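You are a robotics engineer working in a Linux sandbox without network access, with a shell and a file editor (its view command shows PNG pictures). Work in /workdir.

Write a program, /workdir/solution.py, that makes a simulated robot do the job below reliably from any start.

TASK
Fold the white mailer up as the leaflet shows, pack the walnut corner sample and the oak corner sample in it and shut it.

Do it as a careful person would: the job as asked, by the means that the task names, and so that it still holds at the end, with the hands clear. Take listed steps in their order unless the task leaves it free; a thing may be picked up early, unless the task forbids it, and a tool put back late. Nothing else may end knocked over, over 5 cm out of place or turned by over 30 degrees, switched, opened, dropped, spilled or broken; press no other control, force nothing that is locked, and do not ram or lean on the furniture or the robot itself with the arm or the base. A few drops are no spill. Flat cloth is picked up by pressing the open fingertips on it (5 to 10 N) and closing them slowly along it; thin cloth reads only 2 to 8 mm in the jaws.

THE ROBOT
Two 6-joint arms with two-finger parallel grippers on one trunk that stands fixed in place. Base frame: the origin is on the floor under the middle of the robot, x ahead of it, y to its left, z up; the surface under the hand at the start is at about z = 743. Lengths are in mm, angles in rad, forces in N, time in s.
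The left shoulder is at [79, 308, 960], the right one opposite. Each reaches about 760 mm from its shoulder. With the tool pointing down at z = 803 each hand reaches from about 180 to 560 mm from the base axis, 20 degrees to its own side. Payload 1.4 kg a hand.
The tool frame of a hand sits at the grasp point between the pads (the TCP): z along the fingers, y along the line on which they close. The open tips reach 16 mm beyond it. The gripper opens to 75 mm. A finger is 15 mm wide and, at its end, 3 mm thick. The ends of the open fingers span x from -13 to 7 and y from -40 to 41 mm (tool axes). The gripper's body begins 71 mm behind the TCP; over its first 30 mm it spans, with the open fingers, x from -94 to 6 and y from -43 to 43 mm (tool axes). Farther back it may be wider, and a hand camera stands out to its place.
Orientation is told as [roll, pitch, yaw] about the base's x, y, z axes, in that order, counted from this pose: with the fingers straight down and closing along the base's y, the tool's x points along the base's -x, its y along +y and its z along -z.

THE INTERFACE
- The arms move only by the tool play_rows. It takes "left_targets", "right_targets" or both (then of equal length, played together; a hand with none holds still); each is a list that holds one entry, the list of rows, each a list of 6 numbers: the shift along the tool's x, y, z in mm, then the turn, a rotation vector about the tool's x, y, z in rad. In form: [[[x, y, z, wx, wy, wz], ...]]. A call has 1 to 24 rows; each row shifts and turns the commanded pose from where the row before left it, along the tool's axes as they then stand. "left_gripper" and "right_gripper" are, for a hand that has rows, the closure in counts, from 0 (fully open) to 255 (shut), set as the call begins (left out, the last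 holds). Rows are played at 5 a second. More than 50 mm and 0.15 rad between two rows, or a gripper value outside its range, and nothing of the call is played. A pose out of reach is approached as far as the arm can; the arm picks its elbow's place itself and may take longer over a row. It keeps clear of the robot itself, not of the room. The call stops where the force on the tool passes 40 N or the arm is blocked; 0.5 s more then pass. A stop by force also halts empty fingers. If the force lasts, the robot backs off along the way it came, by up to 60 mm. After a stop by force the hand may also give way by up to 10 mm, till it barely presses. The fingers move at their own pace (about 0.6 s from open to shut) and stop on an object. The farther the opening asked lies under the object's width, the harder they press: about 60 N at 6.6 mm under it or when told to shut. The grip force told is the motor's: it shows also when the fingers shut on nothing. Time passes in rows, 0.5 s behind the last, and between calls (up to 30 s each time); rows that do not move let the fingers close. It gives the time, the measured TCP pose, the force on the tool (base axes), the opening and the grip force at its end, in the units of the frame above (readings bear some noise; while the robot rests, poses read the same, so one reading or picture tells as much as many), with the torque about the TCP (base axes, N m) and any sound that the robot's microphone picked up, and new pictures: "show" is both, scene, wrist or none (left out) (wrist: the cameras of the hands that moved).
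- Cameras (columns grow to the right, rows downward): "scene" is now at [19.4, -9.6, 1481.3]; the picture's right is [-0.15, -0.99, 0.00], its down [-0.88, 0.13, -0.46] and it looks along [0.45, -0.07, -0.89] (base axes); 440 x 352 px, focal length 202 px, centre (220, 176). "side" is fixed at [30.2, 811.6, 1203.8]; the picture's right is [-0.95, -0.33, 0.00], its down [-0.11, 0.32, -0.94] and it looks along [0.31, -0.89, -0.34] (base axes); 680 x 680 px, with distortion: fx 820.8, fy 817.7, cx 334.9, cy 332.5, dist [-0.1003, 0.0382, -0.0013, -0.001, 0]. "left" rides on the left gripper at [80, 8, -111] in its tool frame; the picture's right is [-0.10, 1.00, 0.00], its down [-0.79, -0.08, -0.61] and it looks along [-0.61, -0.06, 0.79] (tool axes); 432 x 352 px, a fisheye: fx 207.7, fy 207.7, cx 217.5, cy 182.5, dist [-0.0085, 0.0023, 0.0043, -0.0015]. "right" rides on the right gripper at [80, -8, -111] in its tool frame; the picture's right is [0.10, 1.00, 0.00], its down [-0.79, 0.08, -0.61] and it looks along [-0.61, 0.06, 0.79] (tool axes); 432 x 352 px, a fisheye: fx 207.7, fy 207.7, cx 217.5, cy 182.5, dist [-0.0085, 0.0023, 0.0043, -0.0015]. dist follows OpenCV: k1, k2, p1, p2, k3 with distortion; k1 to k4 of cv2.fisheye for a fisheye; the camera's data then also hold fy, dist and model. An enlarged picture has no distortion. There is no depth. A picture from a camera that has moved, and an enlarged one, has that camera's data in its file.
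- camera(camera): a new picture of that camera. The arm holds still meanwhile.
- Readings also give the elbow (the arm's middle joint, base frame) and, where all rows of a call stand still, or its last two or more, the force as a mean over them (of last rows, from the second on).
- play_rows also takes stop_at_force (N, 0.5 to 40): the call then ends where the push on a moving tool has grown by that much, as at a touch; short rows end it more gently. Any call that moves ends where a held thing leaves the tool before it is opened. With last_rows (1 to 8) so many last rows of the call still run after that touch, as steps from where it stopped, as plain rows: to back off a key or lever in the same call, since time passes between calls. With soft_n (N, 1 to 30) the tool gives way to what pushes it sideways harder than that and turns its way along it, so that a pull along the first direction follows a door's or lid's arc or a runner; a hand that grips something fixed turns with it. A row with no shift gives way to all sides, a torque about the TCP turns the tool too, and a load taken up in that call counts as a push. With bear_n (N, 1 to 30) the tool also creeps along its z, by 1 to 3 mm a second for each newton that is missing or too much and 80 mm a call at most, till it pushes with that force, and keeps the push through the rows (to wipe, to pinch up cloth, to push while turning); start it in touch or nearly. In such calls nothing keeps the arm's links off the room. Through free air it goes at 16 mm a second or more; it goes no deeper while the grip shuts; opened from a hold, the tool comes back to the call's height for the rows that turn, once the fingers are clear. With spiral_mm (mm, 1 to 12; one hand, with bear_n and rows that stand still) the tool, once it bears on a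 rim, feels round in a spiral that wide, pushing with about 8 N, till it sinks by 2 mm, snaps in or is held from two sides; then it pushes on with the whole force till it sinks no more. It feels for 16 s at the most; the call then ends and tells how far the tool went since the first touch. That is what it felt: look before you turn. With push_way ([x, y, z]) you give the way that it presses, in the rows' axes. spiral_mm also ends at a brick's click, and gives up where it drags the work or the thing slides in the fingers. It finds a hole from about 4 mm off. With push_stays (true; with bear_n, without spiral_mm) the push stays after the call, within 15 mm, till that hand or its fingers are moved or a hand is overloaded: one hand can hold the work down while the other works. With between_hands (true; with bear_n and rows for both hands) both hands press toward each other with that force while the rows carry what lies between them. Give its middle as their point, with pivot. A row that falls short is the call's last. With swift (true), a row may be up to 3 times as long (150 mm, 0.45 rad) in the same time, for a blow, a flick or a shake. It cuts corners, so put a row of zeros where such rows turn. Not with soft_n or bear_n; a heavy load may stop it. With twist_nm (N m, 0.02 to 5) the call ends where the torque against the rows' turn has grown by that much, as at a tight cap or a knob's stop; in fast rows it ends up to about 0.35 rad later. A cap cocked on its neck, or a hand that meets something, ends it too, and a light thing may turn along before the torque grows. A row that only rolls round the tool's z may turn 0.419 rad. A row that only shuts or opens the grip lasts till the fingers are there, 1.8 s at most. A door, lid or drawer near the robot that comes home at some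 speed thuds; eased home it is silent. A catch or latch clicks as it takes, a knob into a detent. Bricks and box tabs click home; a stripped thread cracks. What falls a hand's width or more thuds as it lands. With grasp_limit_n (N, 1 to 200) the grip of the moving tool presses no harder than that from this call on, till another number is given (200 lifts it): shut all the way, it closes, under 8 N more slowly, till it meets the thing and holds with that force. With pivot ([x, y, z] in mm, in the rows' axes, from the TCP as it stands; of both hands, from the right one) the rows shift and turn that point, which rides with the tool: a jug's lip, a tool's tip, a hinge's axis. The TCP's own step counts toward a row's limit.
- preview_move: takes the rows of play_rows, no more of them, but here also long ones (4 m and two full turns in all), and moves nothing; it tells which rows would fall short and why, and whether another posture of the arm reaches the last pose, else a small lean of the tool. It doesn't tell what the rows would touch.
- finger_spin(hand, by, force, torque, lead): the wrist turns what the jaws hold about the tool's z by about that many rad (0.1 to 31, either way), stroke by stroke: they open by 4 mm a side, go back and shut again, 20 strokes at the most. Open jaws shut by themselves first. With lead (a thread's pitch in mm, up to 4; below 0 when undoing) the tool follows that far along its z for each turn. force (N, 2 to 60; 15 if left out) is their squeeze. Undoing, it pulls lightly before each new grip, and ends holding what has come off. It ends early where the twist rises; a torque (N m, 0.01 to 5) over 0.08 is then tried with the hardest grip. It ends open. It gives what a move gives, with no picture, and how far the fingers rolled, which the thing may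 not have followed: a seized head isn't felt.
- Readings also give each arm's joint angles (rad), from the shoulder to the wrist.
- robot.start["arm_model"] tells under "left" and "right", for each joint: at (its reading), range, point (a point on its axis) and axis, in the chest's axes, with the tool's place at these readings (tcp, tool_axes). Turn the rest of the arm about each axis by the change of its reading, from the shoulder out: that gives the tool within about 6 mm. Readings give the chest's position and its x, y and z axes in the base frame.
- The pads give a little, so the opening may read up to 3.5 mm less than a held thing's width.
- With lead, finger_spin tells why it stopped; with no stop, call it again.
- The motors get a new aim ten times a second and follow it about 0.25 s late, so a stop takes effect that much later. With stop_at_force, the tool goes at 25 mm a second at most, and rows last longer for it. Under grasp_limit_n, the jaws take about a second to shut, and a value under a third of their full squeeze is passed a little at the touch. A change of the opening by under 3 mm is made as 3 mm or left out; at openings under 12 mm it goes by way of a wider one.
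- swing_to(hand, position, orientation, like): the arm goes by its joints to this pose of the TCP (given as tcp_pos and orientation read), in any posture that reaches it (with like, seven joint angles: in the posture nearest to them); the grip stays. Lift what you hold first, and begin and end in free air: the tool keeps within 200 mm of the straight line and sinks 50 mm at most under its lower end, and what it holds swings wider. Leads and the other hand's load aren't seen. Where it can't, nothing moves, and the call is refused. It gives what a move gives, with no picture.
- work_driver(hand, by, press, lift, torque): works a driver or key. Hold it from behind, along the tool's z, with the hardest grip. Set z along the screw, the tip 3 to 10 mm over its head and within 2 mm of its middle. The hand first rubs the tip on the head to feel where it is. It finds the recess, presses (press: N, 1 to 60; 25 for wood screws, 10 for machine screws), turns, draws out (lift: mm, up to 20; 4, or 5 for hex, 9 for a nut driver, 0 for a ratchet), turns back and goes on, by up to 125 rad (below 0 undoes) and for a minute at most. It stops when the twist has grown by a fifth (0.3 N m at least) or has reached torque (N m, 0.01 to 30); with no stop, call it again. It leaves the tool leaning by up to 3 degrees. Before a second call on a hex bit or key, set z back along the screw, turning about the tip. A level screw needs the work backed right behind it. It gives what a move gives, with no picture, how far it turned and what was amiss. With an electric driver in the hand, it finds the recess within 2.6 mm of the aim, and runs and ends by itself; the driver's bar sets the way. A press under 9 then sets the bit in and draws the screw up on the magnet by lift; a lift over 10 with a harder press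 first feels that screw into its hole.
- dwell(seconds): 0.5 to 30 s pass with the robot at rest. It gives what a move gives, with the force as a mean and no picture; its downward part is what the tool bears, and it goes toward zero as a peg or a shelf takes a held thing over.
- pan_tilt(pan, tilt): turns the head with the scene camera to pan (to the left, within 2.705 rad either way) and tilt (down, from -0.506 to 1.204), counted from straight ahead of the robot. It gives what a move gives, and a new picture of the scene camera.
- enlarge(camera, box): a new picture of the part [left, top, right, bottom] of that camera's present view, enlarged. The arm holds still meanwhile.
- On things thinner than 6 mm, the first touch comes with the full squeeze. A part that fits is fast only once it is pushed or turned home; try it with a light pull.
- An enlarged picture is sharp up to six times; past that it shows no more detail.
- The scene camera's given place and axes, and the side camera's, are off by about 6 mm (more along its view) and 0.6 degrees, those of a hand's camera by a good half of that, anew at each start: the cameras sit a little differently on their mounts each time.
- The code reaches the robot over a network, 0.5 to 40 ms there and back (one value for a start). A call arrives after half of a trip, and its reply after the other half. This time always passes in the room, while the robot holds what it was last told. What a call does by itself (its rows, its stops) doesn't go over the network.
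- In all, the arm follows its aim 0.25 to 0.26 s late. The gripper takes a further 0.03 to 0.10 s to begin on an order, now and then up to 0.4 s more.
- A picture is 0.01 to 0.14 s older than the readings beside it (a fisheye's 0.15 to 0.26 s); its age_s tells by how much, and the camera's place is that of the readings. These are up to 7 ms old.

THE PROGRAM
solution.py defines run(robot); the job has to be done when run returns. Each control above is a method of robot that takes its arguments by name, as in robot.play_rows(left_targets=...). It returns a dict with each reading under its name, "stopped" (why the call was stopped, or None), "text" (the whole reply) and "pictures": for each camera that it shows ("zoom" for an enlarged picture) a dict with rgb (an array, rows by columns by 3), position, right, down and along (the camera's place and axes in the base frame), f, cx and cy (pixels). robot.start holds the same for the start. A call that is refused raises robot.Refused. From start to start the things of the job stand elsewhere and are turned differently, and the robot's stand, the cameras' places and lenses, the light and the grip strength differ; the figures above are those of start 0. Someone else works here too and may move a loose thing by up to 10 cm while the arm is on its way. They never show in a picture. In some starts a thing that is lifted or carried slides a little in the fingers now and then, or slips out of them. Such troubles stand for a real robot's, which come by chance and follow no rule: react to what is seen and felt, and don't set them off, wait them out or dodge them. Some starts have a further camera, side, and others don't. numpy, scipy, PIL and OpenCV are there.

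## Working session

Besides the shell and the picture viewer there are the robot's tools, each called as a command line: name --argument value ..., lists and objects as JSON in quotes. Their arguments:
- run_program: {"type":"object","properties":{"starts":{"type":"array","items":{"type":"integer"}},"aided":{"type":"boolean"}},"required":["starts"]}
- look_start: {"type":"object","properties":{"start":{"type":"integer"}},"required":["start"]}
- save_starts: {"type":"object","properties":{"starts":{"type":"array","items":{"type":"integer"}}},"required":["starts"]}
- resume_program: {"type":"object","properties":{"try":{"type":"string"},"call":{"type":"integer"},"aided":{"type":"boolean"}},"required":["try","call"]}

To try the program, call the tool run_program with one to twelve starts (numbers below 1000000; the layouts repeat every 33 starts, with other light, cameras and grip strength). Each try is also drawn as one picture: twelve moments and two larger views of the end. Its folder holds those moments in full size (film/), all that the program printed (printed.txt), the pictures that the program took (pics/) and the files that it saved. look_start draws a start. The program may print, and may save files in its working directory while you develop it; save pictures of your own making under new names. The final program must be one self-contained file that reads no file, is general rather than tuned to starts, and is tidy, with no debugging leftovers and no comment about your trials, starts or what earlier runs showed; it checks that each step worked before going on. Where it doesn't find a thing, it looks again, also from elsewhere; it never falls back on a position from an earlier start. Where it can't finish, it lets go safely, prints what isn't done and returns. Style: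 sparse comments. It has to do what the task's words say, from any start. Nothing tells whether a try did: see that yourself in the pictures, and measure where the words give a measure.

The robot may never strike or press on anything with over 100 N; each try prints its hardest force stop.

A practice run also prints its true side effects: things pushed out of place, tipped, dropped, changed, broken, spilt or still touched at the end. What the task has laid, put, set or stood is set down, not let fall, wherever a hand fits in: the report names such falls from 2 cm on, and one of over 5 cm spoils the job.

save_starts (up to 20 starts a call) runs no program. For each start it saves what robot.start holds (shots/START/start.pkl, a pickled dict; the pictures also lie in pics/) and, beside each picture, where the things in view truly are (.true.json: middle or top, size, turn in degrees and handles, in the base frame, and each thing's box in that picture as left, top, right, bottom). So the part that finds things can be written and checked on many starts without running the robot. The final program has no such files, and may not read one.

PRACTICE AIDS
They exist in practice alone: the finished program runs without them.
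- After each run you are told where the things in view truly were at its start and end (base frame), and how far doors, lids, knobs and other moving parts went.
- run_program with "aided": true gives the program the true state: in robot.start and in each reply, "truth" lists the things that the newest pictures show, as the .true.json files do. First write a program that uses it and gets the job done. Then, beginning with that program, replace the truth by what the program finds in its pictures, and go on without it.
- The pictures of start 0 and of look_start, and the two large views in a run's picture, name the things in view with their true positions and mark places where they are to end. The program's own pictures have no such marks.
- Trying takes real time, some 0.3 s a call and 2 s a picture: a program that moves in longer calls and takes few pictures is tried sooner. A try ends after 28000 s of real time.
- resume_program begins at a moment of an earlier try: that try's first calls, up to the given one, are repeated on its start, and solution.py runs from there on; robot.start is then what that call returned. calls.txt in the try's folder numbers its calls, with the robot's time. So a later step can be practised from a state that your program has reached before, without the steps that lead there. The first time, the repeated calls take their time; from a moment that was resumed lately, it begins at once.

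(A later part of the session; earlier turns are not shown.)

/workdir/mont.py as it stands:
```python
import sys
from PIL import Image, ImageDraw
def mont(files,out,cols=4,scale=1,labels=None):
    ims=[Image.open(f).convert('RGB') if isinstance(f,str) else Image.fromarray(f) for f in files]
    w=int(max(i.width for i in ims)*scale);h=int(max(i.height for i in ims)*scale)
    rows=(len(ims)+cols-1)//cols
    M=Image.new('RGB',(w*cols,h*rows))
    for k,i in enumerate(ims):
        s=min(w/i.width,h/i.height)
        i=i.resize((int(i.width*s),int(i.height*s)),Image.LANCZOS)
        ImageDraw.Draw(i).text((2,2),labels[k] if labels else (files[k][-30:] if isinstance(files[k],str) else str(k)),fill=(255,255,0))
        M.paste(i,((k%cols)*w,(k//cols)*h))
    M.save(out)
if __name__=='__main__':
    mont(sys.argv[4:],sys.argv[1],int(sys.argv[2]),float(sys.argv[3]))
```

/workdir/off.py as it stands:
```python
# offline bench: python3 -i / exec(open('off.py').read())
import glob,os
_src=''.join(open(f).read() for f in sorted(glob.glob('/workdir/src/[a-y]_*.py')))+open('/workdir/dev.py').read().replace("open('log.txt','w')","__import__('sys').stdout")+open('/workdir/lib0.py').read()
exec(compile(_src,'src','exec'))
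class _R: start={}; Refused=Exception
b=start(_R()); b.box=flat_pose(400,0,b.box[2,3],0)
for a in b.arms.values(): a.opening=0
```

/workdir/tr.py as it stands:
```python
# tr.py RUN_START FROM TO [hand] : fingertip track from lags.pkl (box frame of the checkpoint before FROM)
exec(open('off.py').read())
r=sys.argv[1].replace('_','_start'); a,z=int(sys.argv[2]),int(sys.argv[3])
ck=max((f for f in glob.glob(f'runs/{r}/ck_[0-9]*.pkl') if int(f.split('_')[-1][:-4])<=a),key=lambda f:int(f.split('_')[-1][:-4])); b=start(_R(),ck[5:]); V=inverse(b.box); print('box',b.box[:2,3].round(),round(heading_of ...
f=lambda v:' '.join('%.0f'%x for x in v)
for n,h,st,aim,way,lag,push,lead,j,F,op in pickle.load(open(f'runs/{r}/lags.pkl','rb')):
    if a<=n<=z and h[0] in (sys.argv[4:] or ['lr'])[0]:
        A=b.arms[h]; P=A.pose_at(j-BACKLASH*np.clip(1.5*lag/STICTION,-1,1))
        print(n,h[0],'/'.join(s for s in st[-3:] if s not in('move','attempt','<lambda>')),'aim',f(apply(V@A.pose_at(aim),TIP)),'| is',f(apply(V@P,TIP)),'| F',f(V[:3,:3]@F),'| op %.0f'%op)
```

```bash
cd /workdir && cat src/f_cell.py
```

```text
ROUND = np.array([unit(vec(*v)) for v in itertools.product((-1, 0, 1), repeat=3) if any(v)])
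SAMPLE_TOP = np.array([(x, y, 20.) for x in range(-40, 41, 8) for y in range(-40, 41, 8) if min(x, y) < -15])


def rectangle(low, high):
    return np.array([(low[0], low[1], 0), (high[0], low[1], 0), (high[0], high[1], 0), (low[0], high[1], 0)], float)


def apart(a, b):
    return np.linalg.norm(apply(a, SAMPLE_OUTLINE) - apply(b, SAMPLE_OUTLINE), axis=1).max()


class Bench(Hands):
    """The arms together with what the cameras have found."""

    def __init__(self, robot):
        super().__init__(robot)
        self.scene = robot.start['pictures']['scene']
        self.head_error = np.eye(4)
        self.whites = {}
        self.box = self.home = self.taken = None
        self.angles = {name: 0. for name in PANELS if name != 'base'}
        self.locked = set()
        self.plan = Plan()
        self.off_board = self.off_stand = self.off_fence = None
        self.fixtures = np.zeros((1, 3))
        self.samples, self.slots_filled = [], []
        self.middle_y = 0.

    @property
    def head(self):
        return camera_frame(self.scene) @ self.head_error

    def balanced(self, camera, pic):
        white = self.whites.setdefault(camera, white_of(pic['rgb']))
        return {**pic, 'rgb': np.float32(pic['rgb'] * (WHITE / white))}

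    def overview(self):
        self.scene = self.balanced('scene', self.robot.camera(camera='scene')['pictures']['scene'])
        return self.scene

    def close_up(self, points, margin=8):
        uv = to_pixels(self.scene, apply(inverse(self.head), points))
        h, w = self.scene['rgb'].shape[:2]
        middle = (uv.min(0) + uv.max(0)) / 2
        size = vec(w, h) * np.clip(((np.ptp(uv, axis=0) + 2 * margin) / (w, h)).max(), 1 / 6, 1)
        corner = np.clip(middle - size / 2, 0, vec(w, h) - size)
        reply = self.robot.enlarge(camera='scene', box=[int(round(v)) for v in (*corner, *(corner + size))])
        return self.balanced('scene', reply['pictures']['zoom'])

    def hand_view(self, hand):
        arm = self.arms[hand]
        pic = self.send({hand: [arm.command] * 3}, show='wrist')['pictures'][hand]
        if arm.mount is None:
            arm.mount = inverse(arm.raw) @ camera_frame(pic)
        return self.balanced(hand, pic)

    def hidden(self, pic, margin=8):
        """What the robot covers in a picture of the head camera."""
        mask, view = np.zeros(pic['rgb'].shape[:2], np.uint8), inverse(self.head)
        slab = np.array(list(itertools.product((0, SLAB[1][0]), (SLAB[0][1], SLAB[1][1]), (SLAB[1][2],), (0,))))
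        for part in [slab] + [part for arm in self.arms.values() for part in arm.parts()]:
            points = apply(view, part[:, :3])[:, None] + (part[:, 3] + margin)[:, None, None] * ROUND
            cv2.fillConvexPoly(mask, cv2.convexHull(np.int32(np.round(to_pixels(pic, points.reshape(-1, 3))))), 1)
        return mask > 0

    def cluttered(self, pic, camera):
        """Where a picture shows other ground than the bare mat."""
        rays = to_rays(pic, np.stack(np.indices(pic['rgb'].shape[:2])[::-1], -1)) @ camera[:3, :3].T
        ground = camera[:3, 3] + rays * (self.table - camera[2, 3]) / np.minimum(rays[..., 2:], -0.05)
        return (self.plan.read(self.off_stand, ground) < 10) | (self.plan.read(self.off_board, ground) > -8)

    def locked_creases(self):
        sides = [name for name in self.angles if name.split()[0] in self.locked and 'wing' not in name]
        return sides + ['front', 'back'] * (len(self.locked) == 2)

    def head_fit(self, pose, margin, fixed):
        pic = self.close_up(card_points(pose, self.angles), margin)
        return Fit(pic, self.head, self.hidden(pic, 10) | self.cluttered(pic, self.head), pose, self.angles, fixed)

    def check_place(self):
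        """While no hand holds it, someone else may move the mailer."""
        if not any(arm.push.any() for arm in self.arms.values()):
            fit = self.head_fit(self.box, 15, self.angles)
            shift = fit.shift()
            if np.abs(shift).max() > 10 and fit.agreement(shift) > fit.agreement(0 * shift) + 0.2:
                LOG('MOVED', shift, fit.agreement(shift), fit.agreement(0 * shift))
                raise Trouble('the mailer was moved')

    def look(self):
        """Finds the mailer's place and the angles of its creases with the head camera."""
        pose = self.box
        for attempt, margin in enumerate((6, 35, 6, 70, 6)):
            if attempt == 3:
                self.withdraw()
            found, angles, agreement = self.head_fit(pose, margin, self.locked_creases()).solve()
            if agreement > 0.5:
                if margin < 10 and span(pose, found) < 25:
                    self.box = found
                    self.angles.update({name: angle * (abs(angle) > 2.5) for name, angle in angles.items()})
                    return
                pose = found
        raise Trouble('the mailer does not look as it should')

    def look_from_side(self):
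        """From above, a lid that is ajar has the outline of a shut one."""
        arm = self.arms['left']
        arm.point = TIP
        self.travel('left', self.box @ frame(tool_axes(90, 65, 90), (0, 265, 195)), opening=0)
        whole = self.hand_view('left')
        pic = self.balanced('left', self.robot.enlarge(camera='left', box=[108, 0, 324, 176])['pictures']['zoom'])
        camera = arm.camera @ inverse(camera_frame(whole)) @ camera_frame(pic)
        fixed = [name for name in self.angles if name not in ('lid', 'tuck')]
        self.angles.update(Fit(pic, camera, self.cluttered(pic, camera), self.box, self.angles, fixed).solve()[1])

    def withdraw(self):
        self.load = NO_LOAD
        for hand, arm in self.arms.items():
            if span(arm.goal, self.rest_pose(hand)) > 40:
                with suppress(Trouble):
                    self.move({}, pushes={hand: NO_PUSH}, openings={hand: arm.opening + 12} if arm.opening > 1 else None)
                    self.move({hand: shifted(backed(arm.goal, 65), 15 * EZ)}, 80)
        for hand in 3 * list(SIDE):
            with suppress(Trouble):
                self.rest(hand)

    def rest_pose(self, hand):
        s, off = SIDE[hand], self.middle_y * SIDE[hand]
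        return frame(tool_axes(25 * s, 12, 180 + 25 * s), (np.interp(off, (-80, 120), (260, 235)), s * np.interp(off, (-80, 120), (385, 530)), 985))

    def rest(self, *hands, ahead=0):
        for hand in hands or SIDE:
            T = shifted(self.rest_pose(hand), ahead * vec(1, -SIDE[hand], -0.3))
            if span(self.arms[hand].goal, T) > 5:
                self.arms[hand].point = TIP
                self.travel(hand, T)

    def obstacles(self):
        things = [self.fixtures] + [apply(pose, SAMPLE_TOP) for pose in self.samples]
        if self.box is not None:
            things.append(card_points(self.box, self.angles))
        return np.concatenate(things)

    def turn_head(self, pan):
        self.take(self.robot.pan_tilt(pan=pan, tilt=1.05))
        self.robot.dwell(seconds=0.5)

    def find_blank(self):
        """Finds the flat blank with the head camera; this also levels that camera and gives the board's height."""
        for pan in (0., 0.3, -0.3):
            self.turn_head(pan)
            pose, share = match_blank(self.overview(), self.head, self.table)
            if share < 0.5:
                continue
            view, good = fit_rim([self.close_up(apply(pose, RIM))], inverse(self.head) @ pose, (16, 10, 5, 3))
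            if good < 120:
                continue
            pose = self.head @ view
            parts = (RIM[:, 0] > 125, (RIM[:, 0] < 125) & (RIM[:, 1] > 0), (RIM[:, 0] < 125) & (RIM[:, 1] < 0))
            view, good = fit_rim([self.close_up(apply(pose, RIM[part]), 4) for part in parts], view, (5, 3, 3))
            pose = self.head @ view
            self.box = flat_pose(*pose[:3, 3], heading_of(pose))
            self.head_error = inverse(camera_frame(self.scene)) @ self.box @ inverse(view)
            self.table = self.box[2, 3] - HALF
            LOG('blank', self.box[:3, 3], heading_of(self.box), share, good)
            return
        raise Trouble('the flat mailer was not found')

    def blank_cover(self, pose):
        return self.plan.filled([apply(pose, panel[3]) for panel in PANELS.values()])

    def survey(self):
        """Finds the board, and the leaflet's stand that leans back on it."""
        plan, pic, blank = self.plan, self.scene, self.blank_cover(self.box)
        seen = plan.laid(~self.hidden(pic, 15), pic, self.head, self.table) > 0.9
        green = seen & (plan.laid(greenness(cv2.GaussianBlur(pic['rgb'], (0, 0), 1)), pic, self.head, self.table) > 0.09)
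        green = cv2.morphologyEx(np.uint8(green), cv2.MORPH_OPEN, np.ones((5, 5)))
        labels = cv2.connectedComponents(cv2.dilate(green | blank, np.ones((7, 7))))[1]
        board = (labels == np.median(labels[blank > 0])) & (green > 0)
        rim = plan.places[board & (plan.distance(board) > -6) & (plan.distance(~seen | blank) > 15)]
        turns = [turn(EZ * rad(a))[:2, :2] for a in range(-45, 45)]
        R = max(turns, key=lambda R: sum(np.sum(np.bincount(np.int32(v / 7 + 300)) ** 2) for v in (rim @ R).T))
        places = plan.places[board] @ R
        half = np.ptp(places, axis=0) / 2
        pose = flat_pose(*R @ (places.min(0) + half), self.table, heading_of(R))
        self.off_board = plan.distance(plan.filled([apply(pose, rectangle(-half, half))]))
        rest = seen & (green == 0) & (self.off_board < -15) & (plan.distance(blank) > 15)
        rest &= plan.laid(woodness(pic['rgb']), pic, self.head, self.table) < 0.12
        stand = plan.places[cv2.morphologyEx(np.uint8(rest), cv2.MORPH_OPEN, cv2.getStructuringElement(cv2.MORPH_ELLIPSE, (11, 11))) > 0]
        fence = [(half[0] + 40, y, z) for y in np.arange(-half[1], half[1], 15) for z in range(0, 400, 15)]
        fence += [(half[0] - 175 + x, s * (half[1] + 70), z) for x in range(5, 175, 15) for z in range(0, 2 * x, 15) for s in (1, -1)]
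        self.off_fence = plan.distance(plan.filled([apply(pose, rectangle((half[0] - 175, s * (half[1] + 70)), (900, s * 1500))) for s in (1, -1)]))
        outlines = []
        if len(stand):
            stand = apply(inverse(pose), np.c_[stand, np.full(len(stand), self.table)])
            ends = np.r_[stand[:, 1], np.sign(stand[:, 1].mean()) * half[1]]
            low, high = (np.percentile(stand[:, 0], 0.5) - 3, ends.min()), (half[0], ends.max())
            fence += [(low[0] + z / 2, y, z) for y in np.arange(high[1], low[1], -10) for z in range(0, 280, 10)]
            outlines = [apply(pose, rectangle(low, high))]
        self.off_stand, self.fixtures = plan.distance(plan.filled(outlines)), apply(pose, fence)

    def find_samples(self):
        """Finds both samples with the head camera, and with the hands' cameras where the arms hide them."""
        views = ((None, 0), ('right', 0), ('left', 0), ('right', 100), ('left', 100), (None, 0))
        found = self.samples = []
        for locate, (hand, ahead) in itertools.product((self.lying_near, self.standing_near), views):
            if hand:
                self.rest(hand, ahead=ahead)
            pic = self.hand_view(hand) if hand else self.overview()
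            camera = self.arms[hand].camera if hand else self.head
            evidence = self.plan.laid(wood_evidence(pic['rgb']), pic, camera, self.table + 12)
            evidence[self.off_board > 0] = -0.5
            tried = []
            for _ in range(3):
                known = self.plan.filled([apply(pose, SAMPLE_OUTLINE) for pose in found + tried])
                pose, score = self.plan.match(np.where(self.plan.distance(known) < 8, -1, evidence), [SAMPLE_OUTLINE], 15, 15, self.table)
                if score < 0.33:
                    break
                tried.append(pose)
                pose = locate(pic if hand else self.close_up(apply(pose, 1.8 * SAMPLE_OUTLINE)), camera, pose)
                if pose is not None and all(apart(pose, other) > 40 for other in found):
                    found.append(pose)
                if len(found) == 2:
                    return
        raise Trouble('a sample was not found')

    def wood_near(self, pic, camera, pose, radius):
        plan = Plan(apply(pose, SAMPLE_OUTLINE.mean(0)), (radius, radius), 3.)
        return plan, plan.laid(wood_evidence(pic['rgb']), pic, camera, pose[2, 3] + 12)

    def lying_near(self, pic, camera, pose, radius=20):
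        plan, evidence = self.wood_near(pic, camera, pose, radius + 72)
        pose, score = plan.match(evidence, [SAMPLE_OUTLINE], 12, 10, 0)
        pose, share, _ = fit_sample(pic, camera, shifted(pose, self.ground(pose) * EZ))
        LOG('sample', pose[:3, 3], heading_of(pose), score, share)
        return pose if score > 0.5 and share > 0.65 else None

    def standing_near(self, pic, camera, pose):
        """A sample that slipped out of the jaws may have landed on its edge."""
        plan, evidence = self.wood_near(pic, camera, pose, 60)
        weights = 1e-6 + (evidence > 0) * (self.plan.read(self.off_board, plan.places) < 0)
        ray = vec(*np.average(plan.places.reshape(-1, 2), 0, weights.ravel()), self.table + 12) - camera[:3, 3]
        x, y, _ = camera[:3, 3] + ray * (1 + 16 / ray[2])
        fits = [fit_sample(pic, camera, flat_pose(x, y, self.ground(pose), heading), ON_EDGE) for heading in range(0, 360, 30)]
        pose, share, _ = max(fits, key=lambda fit: fit[2])
        LOG('standing', pose[:3, 3], heading_of(pose), share, _)
        return pose if share > 0.8 else None

    def ground(self, sample_pose):
        frames, middle = panel_frames(self.box, self.angles), apply(inverse(self.box), sample_pose[None, :3, 3])
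        on_card = any(frames[name][2, 2] > 0.99 and inside(panel[3], middle)[0] for name, panel in PANELS.items())
        return self.table + 2 * HALF * on_card

    def calibration_poses(self, hand):
        s, things = SIDE[hand], cKDTree(self.fixtures)
        middle = apply(self.box, (40, 0, 0))
        middle[0] = np.clip(middle[0], 350, 430)
        way = deg(np.arctan2(middle[1] - 300 * s, middle[0] - 60))
        for dx, dy, z, roll, lean, toward in (
                (0, 120, 130, 0, 0, 0), (20, 140, 70, 85, 25, 90), (40, 40, 90, 70, 30, -90),
                (0, -60, 70, 60, 35, 180), (60, -20, 130, 0, 25, 180), (-40, -40, 70, 0, 0, 0),
                (-50, 20, 80, -60, 30, -90), (20, 0, 110, -85, 35, 150), (-20, 110, 70, -70, 10, 0),
                (50, 90, 80, -10, 30, 110)):
            T = frame(tool_axes(way + s * roll, lean, way + s * toward), middle + vec(dx, s * dy, z))
            nearer = (shifted(T, d * unit(vec(330, 200 * s, T[2, 3]) - T[:3, 3])) for d in range(0, 200, 10))
            free = (P for P in nearer if self.room(hand, P, 0) > 8 and not self.crowding(hand, [P], 0, things))
            yield from itertools.islice(free, 1)

    def calibrate(self, hand):
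        arm, views = self.arms[hand], []
        for T in list(self.calibration_poses(hand)):
            self.travel(hand, T, opening=0)
            pic = self.hand_view(hand)
            view, good = fit_rim([pic], inverse(arm.camera) @ self.box, (30, 25, 15, 8, 4, 3)[2 * bool(views):])
            if good > 60:
                views.append((arm.links, self.box @ inverse(view)))
                if len(views) in (1, 3):
                    arm.calibrate(views)
        misses = arm.calibrate(views) if views else np.zeros(0)
        LOG('cal', hand, misses, arm.errors)
        self.rest(hand)
        return (misses < 3.5).sum() >= 6
```

```bash
cd /workdir && ls runs/138_start6/pics | tail -24 | tr '\n' ' '; sed -n 1,14p runs/138_start6/log.txt | cut -c1-200; cat dev.py
```

```text
556_zoom.json 556_zoom.png 584_zoom.json 584_zoom.png 588_zoom.json 588_zoom.png 614_zoom.json 614_zoom.png 618_zoom.json 618_zoom.png 643_zoom.json 643_zoom.png 647_zoom.json 647_zoom.png 669_zoom.json 669_zoom.png 670_zoom.json 670_zoom.png 671_zoom.json 671_zoom.png 672_zoom.json 672_zoom.png 673_zoom.json 673_zoom.png [10] blank [424.1  64.8 759.5] 11.97 0.81 293
[30] cal left [1.  0.7 0.8 1.1 1.7 1.2 0.6 0.9 1.  1. ] [-13.8   0.3  -0.1  -1.7   0.2   2.5   1.7   3.3  -5.6 -60.7   3.3  13.5  -1.4   0.4  -6.   -1.7   2.6   2.5  -0.2  -2.4   0.8  -0.6]
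[51] cal right [1.7 0.4 1.3 1.  1.2 1.5 0.7 1.4 1.1 2.2] [ -9.4  -1.1  -6.3  -2.6 -16.8  -9.8  -6.6   8.5   2.8  70.   55.5 -10.9  -0.2  -1.2  -2.    1.3  -5.2  -3.4  -0.8   5.    2.2 142.8]
[54] sample [640.7 470.6 758. ] -16.0 0.68 0.96
[55] sample [ 593.4 -331.4  758. ] -133.0 0.7 0.97
[55] goal [387.5  60. ] 6.0 0.74 5.62
[55] STAGE slide the mailer within reach
[55] slide 6 6 [-1.  1.  0.]
[85] blank [391.8  60.2 759.9] 1.47 0.77 246
[85] STAGE slide the mailer within reach
[85] slide 3 3 [1. 1. 0.]
[112] blank [386.4  60.5 759.9] 6.69 0.8 239
[132] cal left [0.9 0.8 0.8 0.8 1.1 1.8 0.6 1.  0.7 1.2] [-14.7  -5.1   0.9  -2.2  -1.6   3.4   2.4   9.4  -7.2 -61.7   2.   15.8  -1.4   0.5  -7.2  -2.7   1.7   2.3   0.4   2.3   0.5 -14.3]
[153] cal right [1.  0.9 0.8 0.4 0.6 0.7 0.9 0.8 1.1 0.9] [ -8.5   1.7  -3.   -7.4 -15.7  -9.3  -6.3  11.8   5.3  59.   56.5 -11.5   0.2  -1.   -2.1   2.7  -4.3  -3.3   0.5   1.2   2.6  -3.2]
import pickle, traceback
np.set_printoptions(suppress=True,precision=1,linewidth=200)
_LOGF=open('log.txt','w')
def LOG(*a):
    print(f'[{Spy.n}]',*[round(float(x),2) if isinstance(x,(float,np.floating)) else x for x in a],file=_LOGF,flush=True)
class Spy:
    n=0; truth={}; shots=[]
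    def __init__(s,robot): s._r=robot; s.start=robot.start; s.Refused=robot.Refused; s.note(robot.start)
    def note(s,r):
        for t in r.get('truth') or []: Spy.truth[t['name'].replace('white mailer ','')]=dict(t,n=Spy.n)
    def __getattr__(s,k):
        f=getattr(s._r,k)
        def g(**a):
            Spy.n+=1; r=f(**a); s.note(r)
            if r.get('stopped'): LOG('STOPPED',r['stopped'][:70],r['left_force'],r['right_force'])
            if k=='play_rows':
                for l in r['text'].split('\n'):
                    if not l.startswith(('time','left_','right_','chest','head','stops so far','stopped in','left joints','right joints')) and l.strip(): LOG('TEXT',l[:220])
            return r
        return g
def CHECK(b,name):
    d={k:v for k,v in b.__dict__.items() if k!='robot'}
    pickle.dump((Spy.n,d),open(f'ck_{name}.pkl','wb')); LOG('CHECKPOINT',name)
def RESUME(robot,cls,path):
    n,d=pickle.load(open('/workdir/runs/'+path,'rb')); b=cls.__new__(cls); b.__dict__.update(d); b.robot=robot; Spy.n=n; b.plan=Plan()
    for k,v in dict(astray=set(),samples=[],slots_filled=[],fixtures=np.zeros((1,3)),whites={},middle_y=0).items(): b.__dict__.setdefault(k,v)
    for h,a in list(b.arms.items()):
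        x=Arm.__new__(Arm); x.__dict__.update(a); x.squeeze=0; b.arms[h]=x
    return b
def CHECK(b,name):
    d={k:v for k,v in b.__dict__.items() if k not in('robot','plan')}; d['scene']={**b.scene,'rgb':np.zeros((352,440,0))}; d['arms']={h:a.__dict__ for h,a in b.arms.items()}
    pickle.dump((Spy.n,d),open(f'ck_{name}.pkl','wb'))
    if isinstance(name,str): LOG('CHECKPOINT',name)
def SNAP(b,label,cam='side',at=(20,0,50),half=210):
    from PIL import Image, ImageDraw
    n0=Spy.n
    if cam=='side':
        if not hasattr(b,'side'): b.side=b.robot.start['pictures'].get('side')
        c=b.side
        if c is None: cam='scene'
    if cam=='side':
        d=apply(b.box,at)-c['position']; z=d@c['along']; u=c['cx']+c['f']*(d@c['right'])/z; v=c['cy']+c['f']*(d@c['down'])/z; r=half*c['f']/z
        u=np.clip(u,r,680-r); v=np.clip(v,.8*r,680-.8*r)
        p=b.robot.enlarge(camera='side',box=[int(u-r),int(v-.8*r),int(u+r),int(v+.8*r)])['pictures']['zoom']
    elif cam=='scene': p=b.close_up(apply(b.box,np.array(at)+np.array([[-.7,-1,0],[.7,1,0]])*half*.8),0)
    elif half<100:
        pic=b.robot.camera(camera=cam)['pictures'][cam] if not hasattr(b,'w'+cam) else getattr(b,'w'+cam); setattr(b,'w'+cam,pic)
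        u,v=to_pixels(pic,apply(inverse(b.arms[cam].mount),b.arms[cam].point)); r=half*1.4; u=np.clip(u,r,432-r); v=np.clip(v,.8*r,352-.8*r)
        p=b.robot.enlarge(camera=cam,box=[int(u-r),int(v-.8*r),int(u+r),int(v+.8*r)])['pictures']['zoom']
    else: p=b.robot.camera(camera=cam)['pictures'][cam]
    im=Image.fromarray(np.uint8(np.clip(p['rgb'],0,255))).resize((480,384),Image.LANCZOS); ImageDraw.Draw(im).text((3,3),f'{Spy.n} {label}',fill=(255,255,0),font_size=16,stroke_width=1,stroke_fill=(0,0,0))
    im.save(f'snap_{Spy.n:04d}.jpg',quality=88); CHECK(b,Spy.n)
    T={k:t for k,t in Spy.truth.items() if t['n']>n0}
    short=lambda k:k.replace('left ','L').replace('right ','R').replace(' wall','').replace('wall ','').replace('front ear','fe').replace('back ear','be').replace('lid wing','wing').replace(' flap','')
    m=T.get('white mailer')
    LOG('SNAP',label) if label[0].isdigit() else LOG('SNAP',label,*([m['centre'],m['yaw']+90,'tilt',m['tilt']] if m else []),' '.join(f"{short(k)}={t['now']:.0f}" for k,t in sorted(T.items()) if 'now' in t and abs(t['now'])>.5))
def TIPS(b,h): a=b.arms[h]; I=inverse(b.box); return apply(I@a.pose,TIP),apply(I@a.goal,TIP),I[:3,:3]@a.force
def ANG(b,at=(0,0,20)):
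    n0=Spy.n; b.close_up(apply(b.box,np.array(at)+np.array([[-.7,-1,0],[.7,1,0]])*60),0)
    T={k:t for k,t in Spy.truth.items() if t['n']>n0}
    short=lambda k:k.replace('left ','L').replace('right ','R').replace(' wall','').replace('wall ','').replace('front ear','fe').replace('back ear','be').replace('lid wing','wing').replace(' flap','')
    m=T.get('white mailer')
    return (f"({m['centre'][0]:.0f},{m['centre'][1]:.0f},{m['yaw']+90:.0f}) t{m['tilt']} " if m else '')+' '.join(f"{short(k)}={t['now']:.0f}" for k,t in sorted(T.items()) if 'now' in t and abs(t['now'])>.5)
NAMES={'front wall':'front','back wall':'back','lid':'lid','tuck flap':'tuck'}
for _s in SIDE: NAMES.update({f'{_s} {a}':f'{_s} {c}' for a,c in [('front ear','front ear'),('back ear','back ear'),('outer wall','outer'),('wall top','top'),('inner wall','inner'),('lid wing','wing')]})
def TRUE(b,at=(0,0,20)):
    s=ANG(b,at)
    for k,t in Spy.truth.items():
        if k in NAMES: b.angles[NAMES[k]]=t['now']
    return s
DRY=False
```

```bash
cd /workdir && cat src/e_arm.py
```

```text
STICTION = vec(5.5, 24, 15, 12, 14, 12) / 1000
BACKLASH = vec(2.9, 1.5, 0.7, 1.6, 2.1, 1.5) / 1000
SAG = vec(0, 0, 0, 3.5, 2, 0) / 1000
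STIFFNESS = vec(80, 80, 80, 10, 10, 10) * 1000
# Spread of the base's shift and turn, the joints' zeros, the camera's shift and turn, and the fading shift (mm, mrad).
SPREAD = vec(15, 15, 15, 12, 12, 12, 10, 15, 15, 60, 60, 60, 3, 3, 3, 5, 5, 5, 4, 4, 5, 25)
UNDOING = np.array([(0.22, 0, 0), (0, -0.17, -0.044), (-0.05, 0, 0)])
TIP = vec(0, 0, 16)
WRIST_MOTOR = 13
NO_PUSH, NO_LOAD = np.zeros(3), np.zeros((0, 3))
SLAB = (vec(-200, -470, 0), vec(160, 470, 895))


def slab_distance(points):
    beyond = np.maximum(SLAB[0] - points, points - SLAB[1])
    return np.linalg.norm(np.maximum(0, beyond), axis=-1) + np.minimum(0, beyond.max(-1))


def gap(a, b):
    """Least distance between two sets of balls."""
    return (np.linalg.norm(a[:, None, :3] - b[None, :, :3], axis=2) - a[:, None, 3] - b[None, :, 3]).min()


def span(A, B):
    D = inverse(A) @ B
    return max(np.linalg.norm(apply(D, TIP) - TIP), 130 * np.linalg.norm(turn_vector(D[:3, :3])))


def divided(path, step):
    return [blend(A, B, t, TIP) for A, B in zip(path, path[1:])
            for t in np.linspace(0, 1, 2 + int(span(A, B) / step))[1:]]


def shortfall(reply):
    """By how much (about mm) a row fell short."""
    return max([0] + [max(float(mm), 10 * float(angle))
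                      for mm, angle in re.findall(r'short by ([\d.]+) mm and ([\d.]+) rad', reply['text'])])


def hand_skin(opening):
    """Points on the fingers and on the palm, in the tool's axes."""
    points = [(x, y, z) for x in np.linspace(-94, 8, 9) for y in np.linspace(-43, 43, 8) for z in (-69, -86)]
    for back in range(0, 81, 10):
        thick, wide = np.interp(back, (0, 30, 75), (2.3, 7.5, 28)), np.interp(back, (0, 55), (7, 57))
        points += [(x, s * (opening / 2 + y), 16 - back) for x in np.linspace(-wide, 6, 2 + back // 15)
                   for y in (0, thick) for s in (1, -1)]
    return np.array(points)


def arm_balls(hand, T, j, opening):
    """The hand without its fingertips and the forearm, as rows of x, y, z and radius."""
    wide = max(33., opening / 2 + 12)
    palm = [(x, y, -76, 12) for x in (-6, -44, -82) for y in (-wide, 0, wide)]
    balls = np.array(palm + [(-44, 0, -120, 34), (-44, 0, -166, 38), (40, 0, -115, 8), (87, 0, -115, 20)])
    _, joints, axes = chain(hand, j)
    arm = [joints[4] + 58 * axes[4]] + [joints[3] + t * (joints[2] - joints[3]) for t in np.linspace(0, 1, 6)]
    return np.r_[np.c_[apply(T, balls[:, :3]), balls[:, 3]], np.c_[arm, [38] * 7]]


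class Arm:
    """One arm: its readings, its calibration and the aim that it was last given."""

    def __init__(self, hand, reading):
        self.hand = hand
        self.errors = np.zeros(len(SPREAD))
        self.command = self.pose_in(reading)
        self.mount = None
        self.read(reading)
        self.aim, self.lead, self.push = self.joints.copy(), np.zeros(6), NO_PUSH
        self.point, self.way, self.friction = TIP, np.zeros(6), np.array([STICTION, STICTION])

    def pose_in(self, reading):
        R = Rotation.from_euler('xyz', reading[self.hand + '_orientation']).as_matrix() @ DOWN
        return frame(R, reading[self.hand + '_tcp_pos'])

    def read(self, reading):
        self.raw = self.pose_in(reading)
        self.joints = solve_joints(self.hand, self.raw)[0]
        self.opening = reading[self.hand + '_opening']
        self.squeeze = reading[self.hand + '_grasp_force']
        self.force = vec(*reading[self.hand + '_force'])
        self.lag = solve_joints(self.hand, self.command)[0] - self.joints
        self.links = self.joints - BACKLASH * np.clip(1.5 * self.lag / STICTION, -1, 1)

    def base(self, errors):
        shoulder = vec(60, 300 * SIDE[self.hand], 960)
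        return nudge(frame(None, shoulder), errors[:6]) @ frame(None, -shoulder)

    def joint_errors(self, j, errors):
        """The joints' zeros, their sag, and a shift that undoes the zeros' effect but fades as the arm stretches."""
        T, points, axes = chain(self.hand, j)
        lever = np.sum(np.cross(apply(T, (-44, 0, -110)) - points, -EZ) * axes, 1)
        J = np.r_[np.cross(axes, T[:3, 3] - points).T, axes.T] + 1e-6 * np.eye(6)
        step = np.linalg.solve(J, np.r_[UNDOING @ errors[9:12] + errors[18:21], 0, 0, 0])
        step /= max(1, 1000 * np.abs(step).max() / max(40, 120 + errors[21]))
        return errors[6:12] / 1000 + SAG * np.tanh(lever / 15) + step

    def pose_at(self, j, errors=None):
        errors = self.errors if errors is None else errors
        return self.base(errors) @ forward(self.hand, j + self.joint_errors(j, errors))

    def joints_for(self, T):
        true, margin = solve_joints(self.hand, inverse(self.base(self.errors)) @ T)
        j = true
        for _ in range(8):
            j, last = true - self.joint_errors(np.maximum(j, LOW), self.errors), j
            if np.abs(j - last).max() < 0.002:
                break
        return j, min((j - LOW).min(), (HIGH - j).min(), margin + 0.12)

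    @property
    def pose(self):
        return self.pose_at(self.links)

    @property
    def goal(self):
        return self.pose_at(self.aim)

    @property
    def camera(self):
        return nudge(self.pose @ self.mount, self.errors[12:18])

    def balls(self, T, opening=None):
        base = self.base(self.errors)
        T = inverse(base) @ T
        balls = arm_balls(self.hand, T, solve_joints(self.hand, T)[0], self.opening if opening is None else opening)
        return np.c_[apply(base, balls[:, :3]), balls[:, 3]]

    def body_gap(self, j, opening=None):
        """The room that is left before the robot's guard stops the arm short of its body."""
        balls = arm_balls(self.hand, forward(self.hand, j), j, self.opening if opening is None else opening)
        return (slab_distance(balls[:, :3]) - balls[:, 3]).min() - 22

    def parts(self):
        """The arm as it stands, as sets of balls whose hulls cover it."""
        skin, balls = hand_skin(self.opening), self.balls(self.pose)
        hand = np.c_[apply(self.pose, skin), np.zeros(len(skin))]
        joints = np.c_[apply(self.base(self.errors), chain(self.hand, self.joints)[1]), [48] * 6]
        fingers = [hand[(skin[:, 2] > -68) & (s * skin[:, 1] >= 0)] for s in (1, -1)]
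        rod = np.c_[balls[[9, 12], :3], (8, 8)]
        return fingers + [hand[skin[:, 2] < -68], rod, balls[12:13], balls[9:11], balls[[10, 13]], balls[[10, 14]],
                          joints[1:3], joints[2:4]]

    def calibrate(self, views):
        """views: link angles with the camera pose that was seen there. Returns each view's miss in mm."""
        def misses(errors):
            out = []
            for j, camera in views:
                T = self.pose_at(j, errors)
                D = inverse(T) @ camera @ inverse(nudge(self.mount, errors[12:18]))
                out.append(np.r_[D[:3, 3], 200 * turn_vector(D[:3, :3])])
            return np.array(out)
        for loss in ('soft_l1', 'cauchy'):
            self.errors = least_squares(lambda e: np.r_[misses(e).ravel() / 0.7, e / SPREAD], self.errors,
                                        loss=loss, f_scale=3, x_scale=SPREAD, max_nfev=20).x
        return np.linalg.norm(misses(self.errors), axis=1)

    def commanded(self):
        """The pose to ask for so that the soft joints reach the aim and give the push."""
        T, points, axes = chain(self.hand, self.aim)
        give = np.cross(axes, apply(T, self.point) - points) / STIFFNESS[:, None]
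        for slant in (0, 0.05, 0.1, 0.15, 0.2):
            push = self.push + slant * max(0, -self.push[2]) * EX
            j = np.clip(self.aim + self.lead + give @ push, LOW + 0.005, HIGH - 0.005)
            if self.push[2] > -2 or self.body_gap(j) > -3:
                break
        return forward(self.hand, j)

    def sliding_lag(self, way):
        return np.where(way > 0, self.friction[0], -self.friction[1])

    def step_to(self, T, push):
        j = self.joints_for(T)[0]
        d = j - self.aim
        full = self.sliding_lag(d) + np.sign(d) * BACKLASH
        self.lead += (full - self.lead) * np.minimum(np.abs(d) / 0.003, 1)
        self.aim, self.push = j, push
        self.way = np.where(np.abs(d) > 0.003, np.sign(d), 0)
        return self.commanded()

    def learn_friction(self):
        for row, way in enumerate((1, -1)):
            seen = np.clip(way * self.lag, 0.2 * STICTION, 1.7 * STICTION)
            self.friction[row] += 0.4 * (seen - self.friction[row]) * (self.way == way)

    def trim(self):
        """Moves the few joints that bring the fingertip home best, and lets the others stick."""
        T, points, axes = chain(self.hand, self.joints)
        J = np.cross(axes, apply(T, TIP) - points).T
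        miss = apply(self.goal, TIP) - apply(self.pose, TIP)
        options = []
        for n in (1, 2, 3):
            for used in map(list, itertools.combinations(range(5), n)):
                d = np.zeros(6)
                d[used] = np.linalg.solve(J[:, used].T @ J[:, used] + 900 * np.eye(n), J[:, used].T @ miss)
                doubt = np.where(d * self.way > 0, 0.002, 0.003)[used] * np.linalg.norm(J[:, used], axis=0)
                skew = 60 * axes.T @ (self.links + d - self.aim)
                options.append((np.sum((J @ d - miss) ** 2) + np.sum(doubt ** 2) + np.sum(skew ** 2), d))
        d = min(options, key=lambda o: o[0])[1]
        lag = np.sign(d) * np.maximum(np.abs(self.sliding_lag(d)), np.minimum(np.sign(d) * self.lag, 2 * STICTION))
        self.lead, self.way = self.joints + d + lag - self.aim, np.sign(d)
        return self.commanded()


class Hands:
    """Moves both arms along paths of true tool poses."""

    def __init__(self, robot):
        self.robot = robot
        self.arms = {hand: Arm(hand, robot.start) for hand in SIDE}
        self.heard = ''
        self.load = NO_LOAD
        self.astray = set()
        self.table = 750.

    def clearance(self, hand, T, opening=None):
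        """How far (about mm) a pose is from the joints' limits, the robot's body and the board."""
        arm = self.arms[hand]
        (j, margin), balls = arm.joints_for(T), arm.balls(T, opening)
        lowest = min(*balls[:, 2] - balls[:, 3], balls[WRIST_MOTOR, 2] - 64)
        return vec(200 * margin - 6, arm.body_gap(j, opening), lowest - self.table)

    def room(self, hand, T, opening=None):
        return self.clearance(hand, T, opening).min()

    def reachable(self, hand, T, any_posture=True):
        """The pose itself, or the nearest one that the arm can take with its working point in the same place."""
        arm = self.arms[hand]
        if self.room(hand, T) > 2:
            return T

        def misses(j):
            P = arm.pose_at(j)
            D = inverse(T) @ P
            return np.r_[3 * (apply(D, arm.point) - arm.point), turn_vector(D[:3, :3]) * (30, 15, 30),
                         np.minimum(self.clearance(hand, P)[1:] - 4, 0)]
        low, high = LOW + 0.045, HIGH - 0.045
        fits = [least_squares(misses, np.clip(j, low + 0.01, high - 0.01), bounds=(low, high), max_nfev=25, ftol=1e-3)
                for j in [arm.joints_for(T)[0]] * any_posture + [arm.aim]]
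        best = min(fits, key=lambda fit: fit.cost)
        RELAXED(self, hand, T, arm.pose_at(best.x))
        if best.cost > 60 and not DRY:
            raise Trouble(f'a place is out of the {hand} hand\'s reach')
        return arm.pose_at(best.x)

    def take(self, reply):
        if 'left_tcp_pos' in reply:
            for arm in self.arms.values():
                arm.read(reply)
        self.heard += ' '.join(line for line in reply['text'].split('\n') if 'click' in line or 'thud' in line)
        return reply

    def within_row_limits(self, poses):
        fine = {hand: [self.arms[hand].command] for hand in poses}
        for group in zip(*poses.values()):
            starts = [fine[hand][-1] for hand in poses]
            steps = [inverse(A) @ B for A, B in zip(starts, group)]
            n = 1 + int(max(max(np.linalg.norm(D[:3, 3]) / 48, np.linalg.norm(turn_vector(D[:3, :3])) / 0.145)
                            for D in steps))
            for hand, A, B in zip(poses, starts, group):
                fine[hand] += [blend(A, B, (i + 1) / n, np.zeros(3)) for i in range(n)]
        return fine

    def send(self, poses, openings=None, **options):
        for hand, mm in (openings or {}).items():
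            options[hand + '_gripper'] = int(np.clip(round(255 * (1 - mm / 75)), 0, 255))
        while True:
            fine = self.within_row_limits(poses)
            for hand, path in fine.items():
                steps = [inverse(A) @ B for A, B in zip(path, path[1:25])]
                options[hand + '_targets'] = [[np.r_[D[:3, 3], turn_vector(D[:3, :3])].tolist() for D in steps]]
            reply = self.robot.play_rows(**options)
            stop, done = reply['stopped'] or '', len(steps)
            wanted = {hand: [arm.command] for hand, arm in self.arms.items()}
            for hand, arm in self.arms.items():
                arm.command = arm.pose_in(reply) if stop else fine[hand][done] if hand in fine else arm.command
            self.take(reply)
            self.astray = set() if stop else self.astray | set(fine) if shortfall(reply) else self.astray
            # Card that only brushes both fingers counts as held, and its leaving ends the call.
            if 'left the tool' in stop and not len(self.load):
                done = min(done, max(1, int(re.search(r'row (\d+)', stop + ' row 1').group(1)) - 1))
                left = {hand: path[done:done + 1] + path[done:] for hand, path in fine.items()}
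                poses = {hand: left.get(hand) or wanted[hand] * max(map(len, left.values())) for hand in SIDE}
            elif stop or shortfall(reply) > 1.5:
                for arm in self.arms.values():
                    arm.aim, arm.lead, arm.push = arm.joints.copy(), np.zeros(6), NO_PUSH
                raise Trouble('a move was cut short')
            else:
                poses = {hand: path[done + 1:] for hand, path in fine.items()}
                if not any(poses.values()):
                    return reply

    def renew_command(self, hand):
        """A row that fell short leaves the command unknown; a swing on the spot sets it anew."""
        arm = self.arms[hand]
        angles = Rotation.from_matrix(arm.command[:3, :3] @ DOWN).as_euler('xyz')
        try:
            self.take(self.robot.swing_to(hand=hand, position=arm.command[:3, 3].tolist(), orientation=angles.tolist()))
            self.astray.discard(hand)
        except self.robot.Refused as e:
            LOG('REFUSED', e)

    def move(self, paths, speed=60., pushes=None, openings=None, **options):
        """paths: for each hand a pose or equally many poses. pushes: the force to reach, at the end or at each pose."""
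        pushes = pushes or {}
        paths = {h: [self.arms[h].goal] + (list(p) if np.ndim(p) == 3 else [p]) for h, p in paths.items()}
        count = max([2] + [len(p) for p in paths.values()])
        for hand in {**(openings or {}), **pushes}:
            paths.setdefault(hand, [self.arms[hand].goal] * count)
        marks = []
        for k in range(count - 1):
            length = max(span(p[k], p[k + 1]) for p in paths.values())
            n = max(int(np.ceil(length / (speed / 5) - 0.01)), 3 if pushes and count == 2 else 1)
            marks += [(k, (i + 1) / n) for i in range(n)]
        poses = {}
        for hand, p in paths.items():
            arm = self.arms[hand]
            path = (self.reachable(hand, blend(p[k], p[k + 1], t, TIP), False) for k, t in marks)
            push = np.asarray(pushes.get(hand, arm.push), float)
            push = np.r_[[arm.push], push] if push.ndim == 2 else np.linspace(arm.push, push, count)
            poses[hand] = [arm.step_to(T, (1 - t) * push[k] + t * push[k + 1]) for T, (k, t) in zip(path, marks)]
        return self.send(poses, openings, **options)

    def settle(self, *hands, within=1.5, tries=4):
        """In free air: brings the fingertips to their aim."""
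        self.send({h: [self.arms[h].command] for h in hands})
        for _ in range(tries):
            for h in hands:
                self.arms[h].learn_friction()
            hands = [h for h in hands if self.miss(h) > within]
            if not hands:
                break
            self.send({h: [self.arms[h].trim()] * 2 for h in hands})

    def miss(self, hand):
        arm = self.arms[hand]
        return np.linalg.norm(apply(arm.pose, TIP) - apply(arm.goal, TIP))

    def grip(self, hand, opening, force):
        return self.send({hand: [self.arms[hand].command] * 2}, {hand: opening}, grasp_limit_n=force)

    def open(self, hand, opening):
        """With rows that stir a little: in rows that only open the jaws, the robot may lean the tool."""
        T = self.arms[hand].command
        self.send({hand: [shifted(T, 0.3 * EZ), T] * 2}, {hand: opening})

    def obstacles(self):
        return np.zeros((1, 3))

    def crowding(self, hand, poses, opening, things):
        """How much a path comes too near to the things, the other arm and the arm's own limits."""
        arm, other = self.arms[hand], self.arms[OTHER[hand]]
        skin, beside, total = np.r_[hand_skin(opening), self.load], other.balls(other.goal), 0.
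        for T in poses:
            balls = arm.balls(T, opening)
            body = np.r_[np.c_[apply(T, skin), np.zeros(len(skin))], balls[9:]]
            free = (things.query(body[:, :3], distance_upper_bound=60)[0] - body[:, 3]).min()
            total += max(0, 14 - free) ** 2 + max(0, 32 - gap(balls, beside)) ** 2 + 4 * max(0, 4 - self.room(hand, T, opening)) ** 2
        return total

    def travel(self, hand, B, over=0., opening=None, speed=200., check=None):
        """Through free air: up to the height `over`, across by the clearest of several detours, and down."""
        arm, things = self.arms[hand], cKDTree(self.obstacles())
        A, opening = arm.goal, arm.opening if opening is None else opening
        B = self.reachable(hand, B)
        if arm.push.any():
            self.move({}, pushes={hand: NO_PUSH})
        A1, B1 = (self.reachable(hand, shifted(T, EZ * max(0., over - apply(T, TIP)[2]))) for T in (A, B))
        detours = itertools.product((0, -30, -70, 40), SIDE[hand] * vec(0, 60, 140), (0, 40, 100))
        options = []
        for detour in sorted(detours, key=np.linalg.norm):
            A2, B2 = shifted(A1, detour), shifted(B1, detour)
            ja, jb = arm.joints_for(A2)[0], arm.joints_for(B2)[0]
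            across = []
            for t in np.linspace(0, 1, 7):
                T = arm.pose_at(ja + t * (jb - ja))
                straight = frame(T[:3, :3], (1 - t) * A2[:3, 3] + t * B2[:3, 3])
                across.append(straight if arm.joints_for(straight)[1] > 0 else T)
            for path in ([A1, *across[1:-1], B1], [A1, *across, B1]):
                cost = self.crowding(hand, divided(path, 18), min(opening, arm.opening), things)
                options.append((cost + 0.3 * np.linalg.norm(detour), path))
            if min(cost for cost, _ in options) < 0.3 * np.linalg.norm(detour) + 10:
                break
        cost, path = min(options, key=lambda o: o[0])
        if cost > 150: LOG('CROWDED', hand, cost, [f.name for f in traceback.extract_stack()[-4:-1]])
        if span(A, A1) > 1:
            self.move({hand: A1}, speed / 2)
        narrower = {hand: opening} if opening < arm.opening - 3 else None
        self.move({hand: path[1:]}, speed, openings=narrower, grasp_limit_n=200)
        if hand in self.astray:
            self.renew_command(hand)
        if opening > arm.opening + 3:
            self.open(hand, opening)
        if check:
            check()
        if span(B1, B) > 1:
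            self.move({hand: B}, speed / 2)
```

```bash
cd /workdir && ls runs/138_start6/pics/*.png | tail -18 | tr '\n' ' ' | sed 's/runs\/138_start6\/pics\///g'; P=runs/138_start6/pics; python3 mont.py /tmp/m.png 3 0.7 $(ls $P/*.png | tail -14 | head -9); cat e_full.py; python3 tr.py 138_6 503 533 r
```

```text
476_zoom.png 497_zoom.png 500_zoom.png 514_zoom.png 517_zoom.png 552_zoom.png 556_zoom.png 584_zoom.png 588_zoom.png 614_zoom.png 618_zoom.png 643_zoom.png 647_zoom.png 669_zoom.png 670_zoom.png 671_zoom.png 672_zoom.png 673_zoom.png def run(robot): full(robot,'fold_up shut','006_start22/ck_cal.pkl') if DRY else full(robot)
box [401.  58.] 4
503 r stand_by/travel aim -27 -114 94 | is -32 -111 95 | F -0 1 -4 | op 45
504 r stand_by/travel aim -30 -230 130 | is -31 -230 129 | F 8 2 0 | op 45
516 r reach/travel aim 116 -178 163 | is 112 -177 156 | F 14 -2 -1 | op 45
517 r reach/travel/open aim 116 -178 163 | is 113 -177 157 | F 11 -1 -1 | op 58
518 r turn_wing/fold_wing aim 116 -137 134 | is 115 -137 130 | F 11 -2 -1 | op 58
519 r fold_wing/stroke aim 61 -86 134 | is 57 -84 136 | F -5 -1 1 | op 58
520 r fold_wing/squeeze_flap aim 55 -75 134 | is 66 -82 137 | F 12 -3 -3 | op 34
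521 r fold_wing/squeeze_flap aim 59 -67 134 | is 72 -75 136 | F -6 -3 0 | op 24
522 r fold_wing/squeeze_flap aim 67 -61 134 | is 81 -74 136 | F -3 -5 3 | op 4
523 r turn_wing/free_flap aim 60 -67 134 | is 70 -76 132 | F 11 0 -1 | op 26
524 r turn_wing/free_flap aim 60 -75 134 | is 60 -76 133 | F 8 2 -3 | op 44
525 r turn_wing/free_flap aim 63 -87 134 | is 62 -86 137 | F -9 1 1 | op 64
526 r turn_wing/free_flap aim 67 -104 134 | is 66 -103 136 | F -9 2 0 | op 75
527 r turn_wing/free_flap aim 67 -144 163 | is 70 -144 162 | F 1 1 -4 | op 75
```

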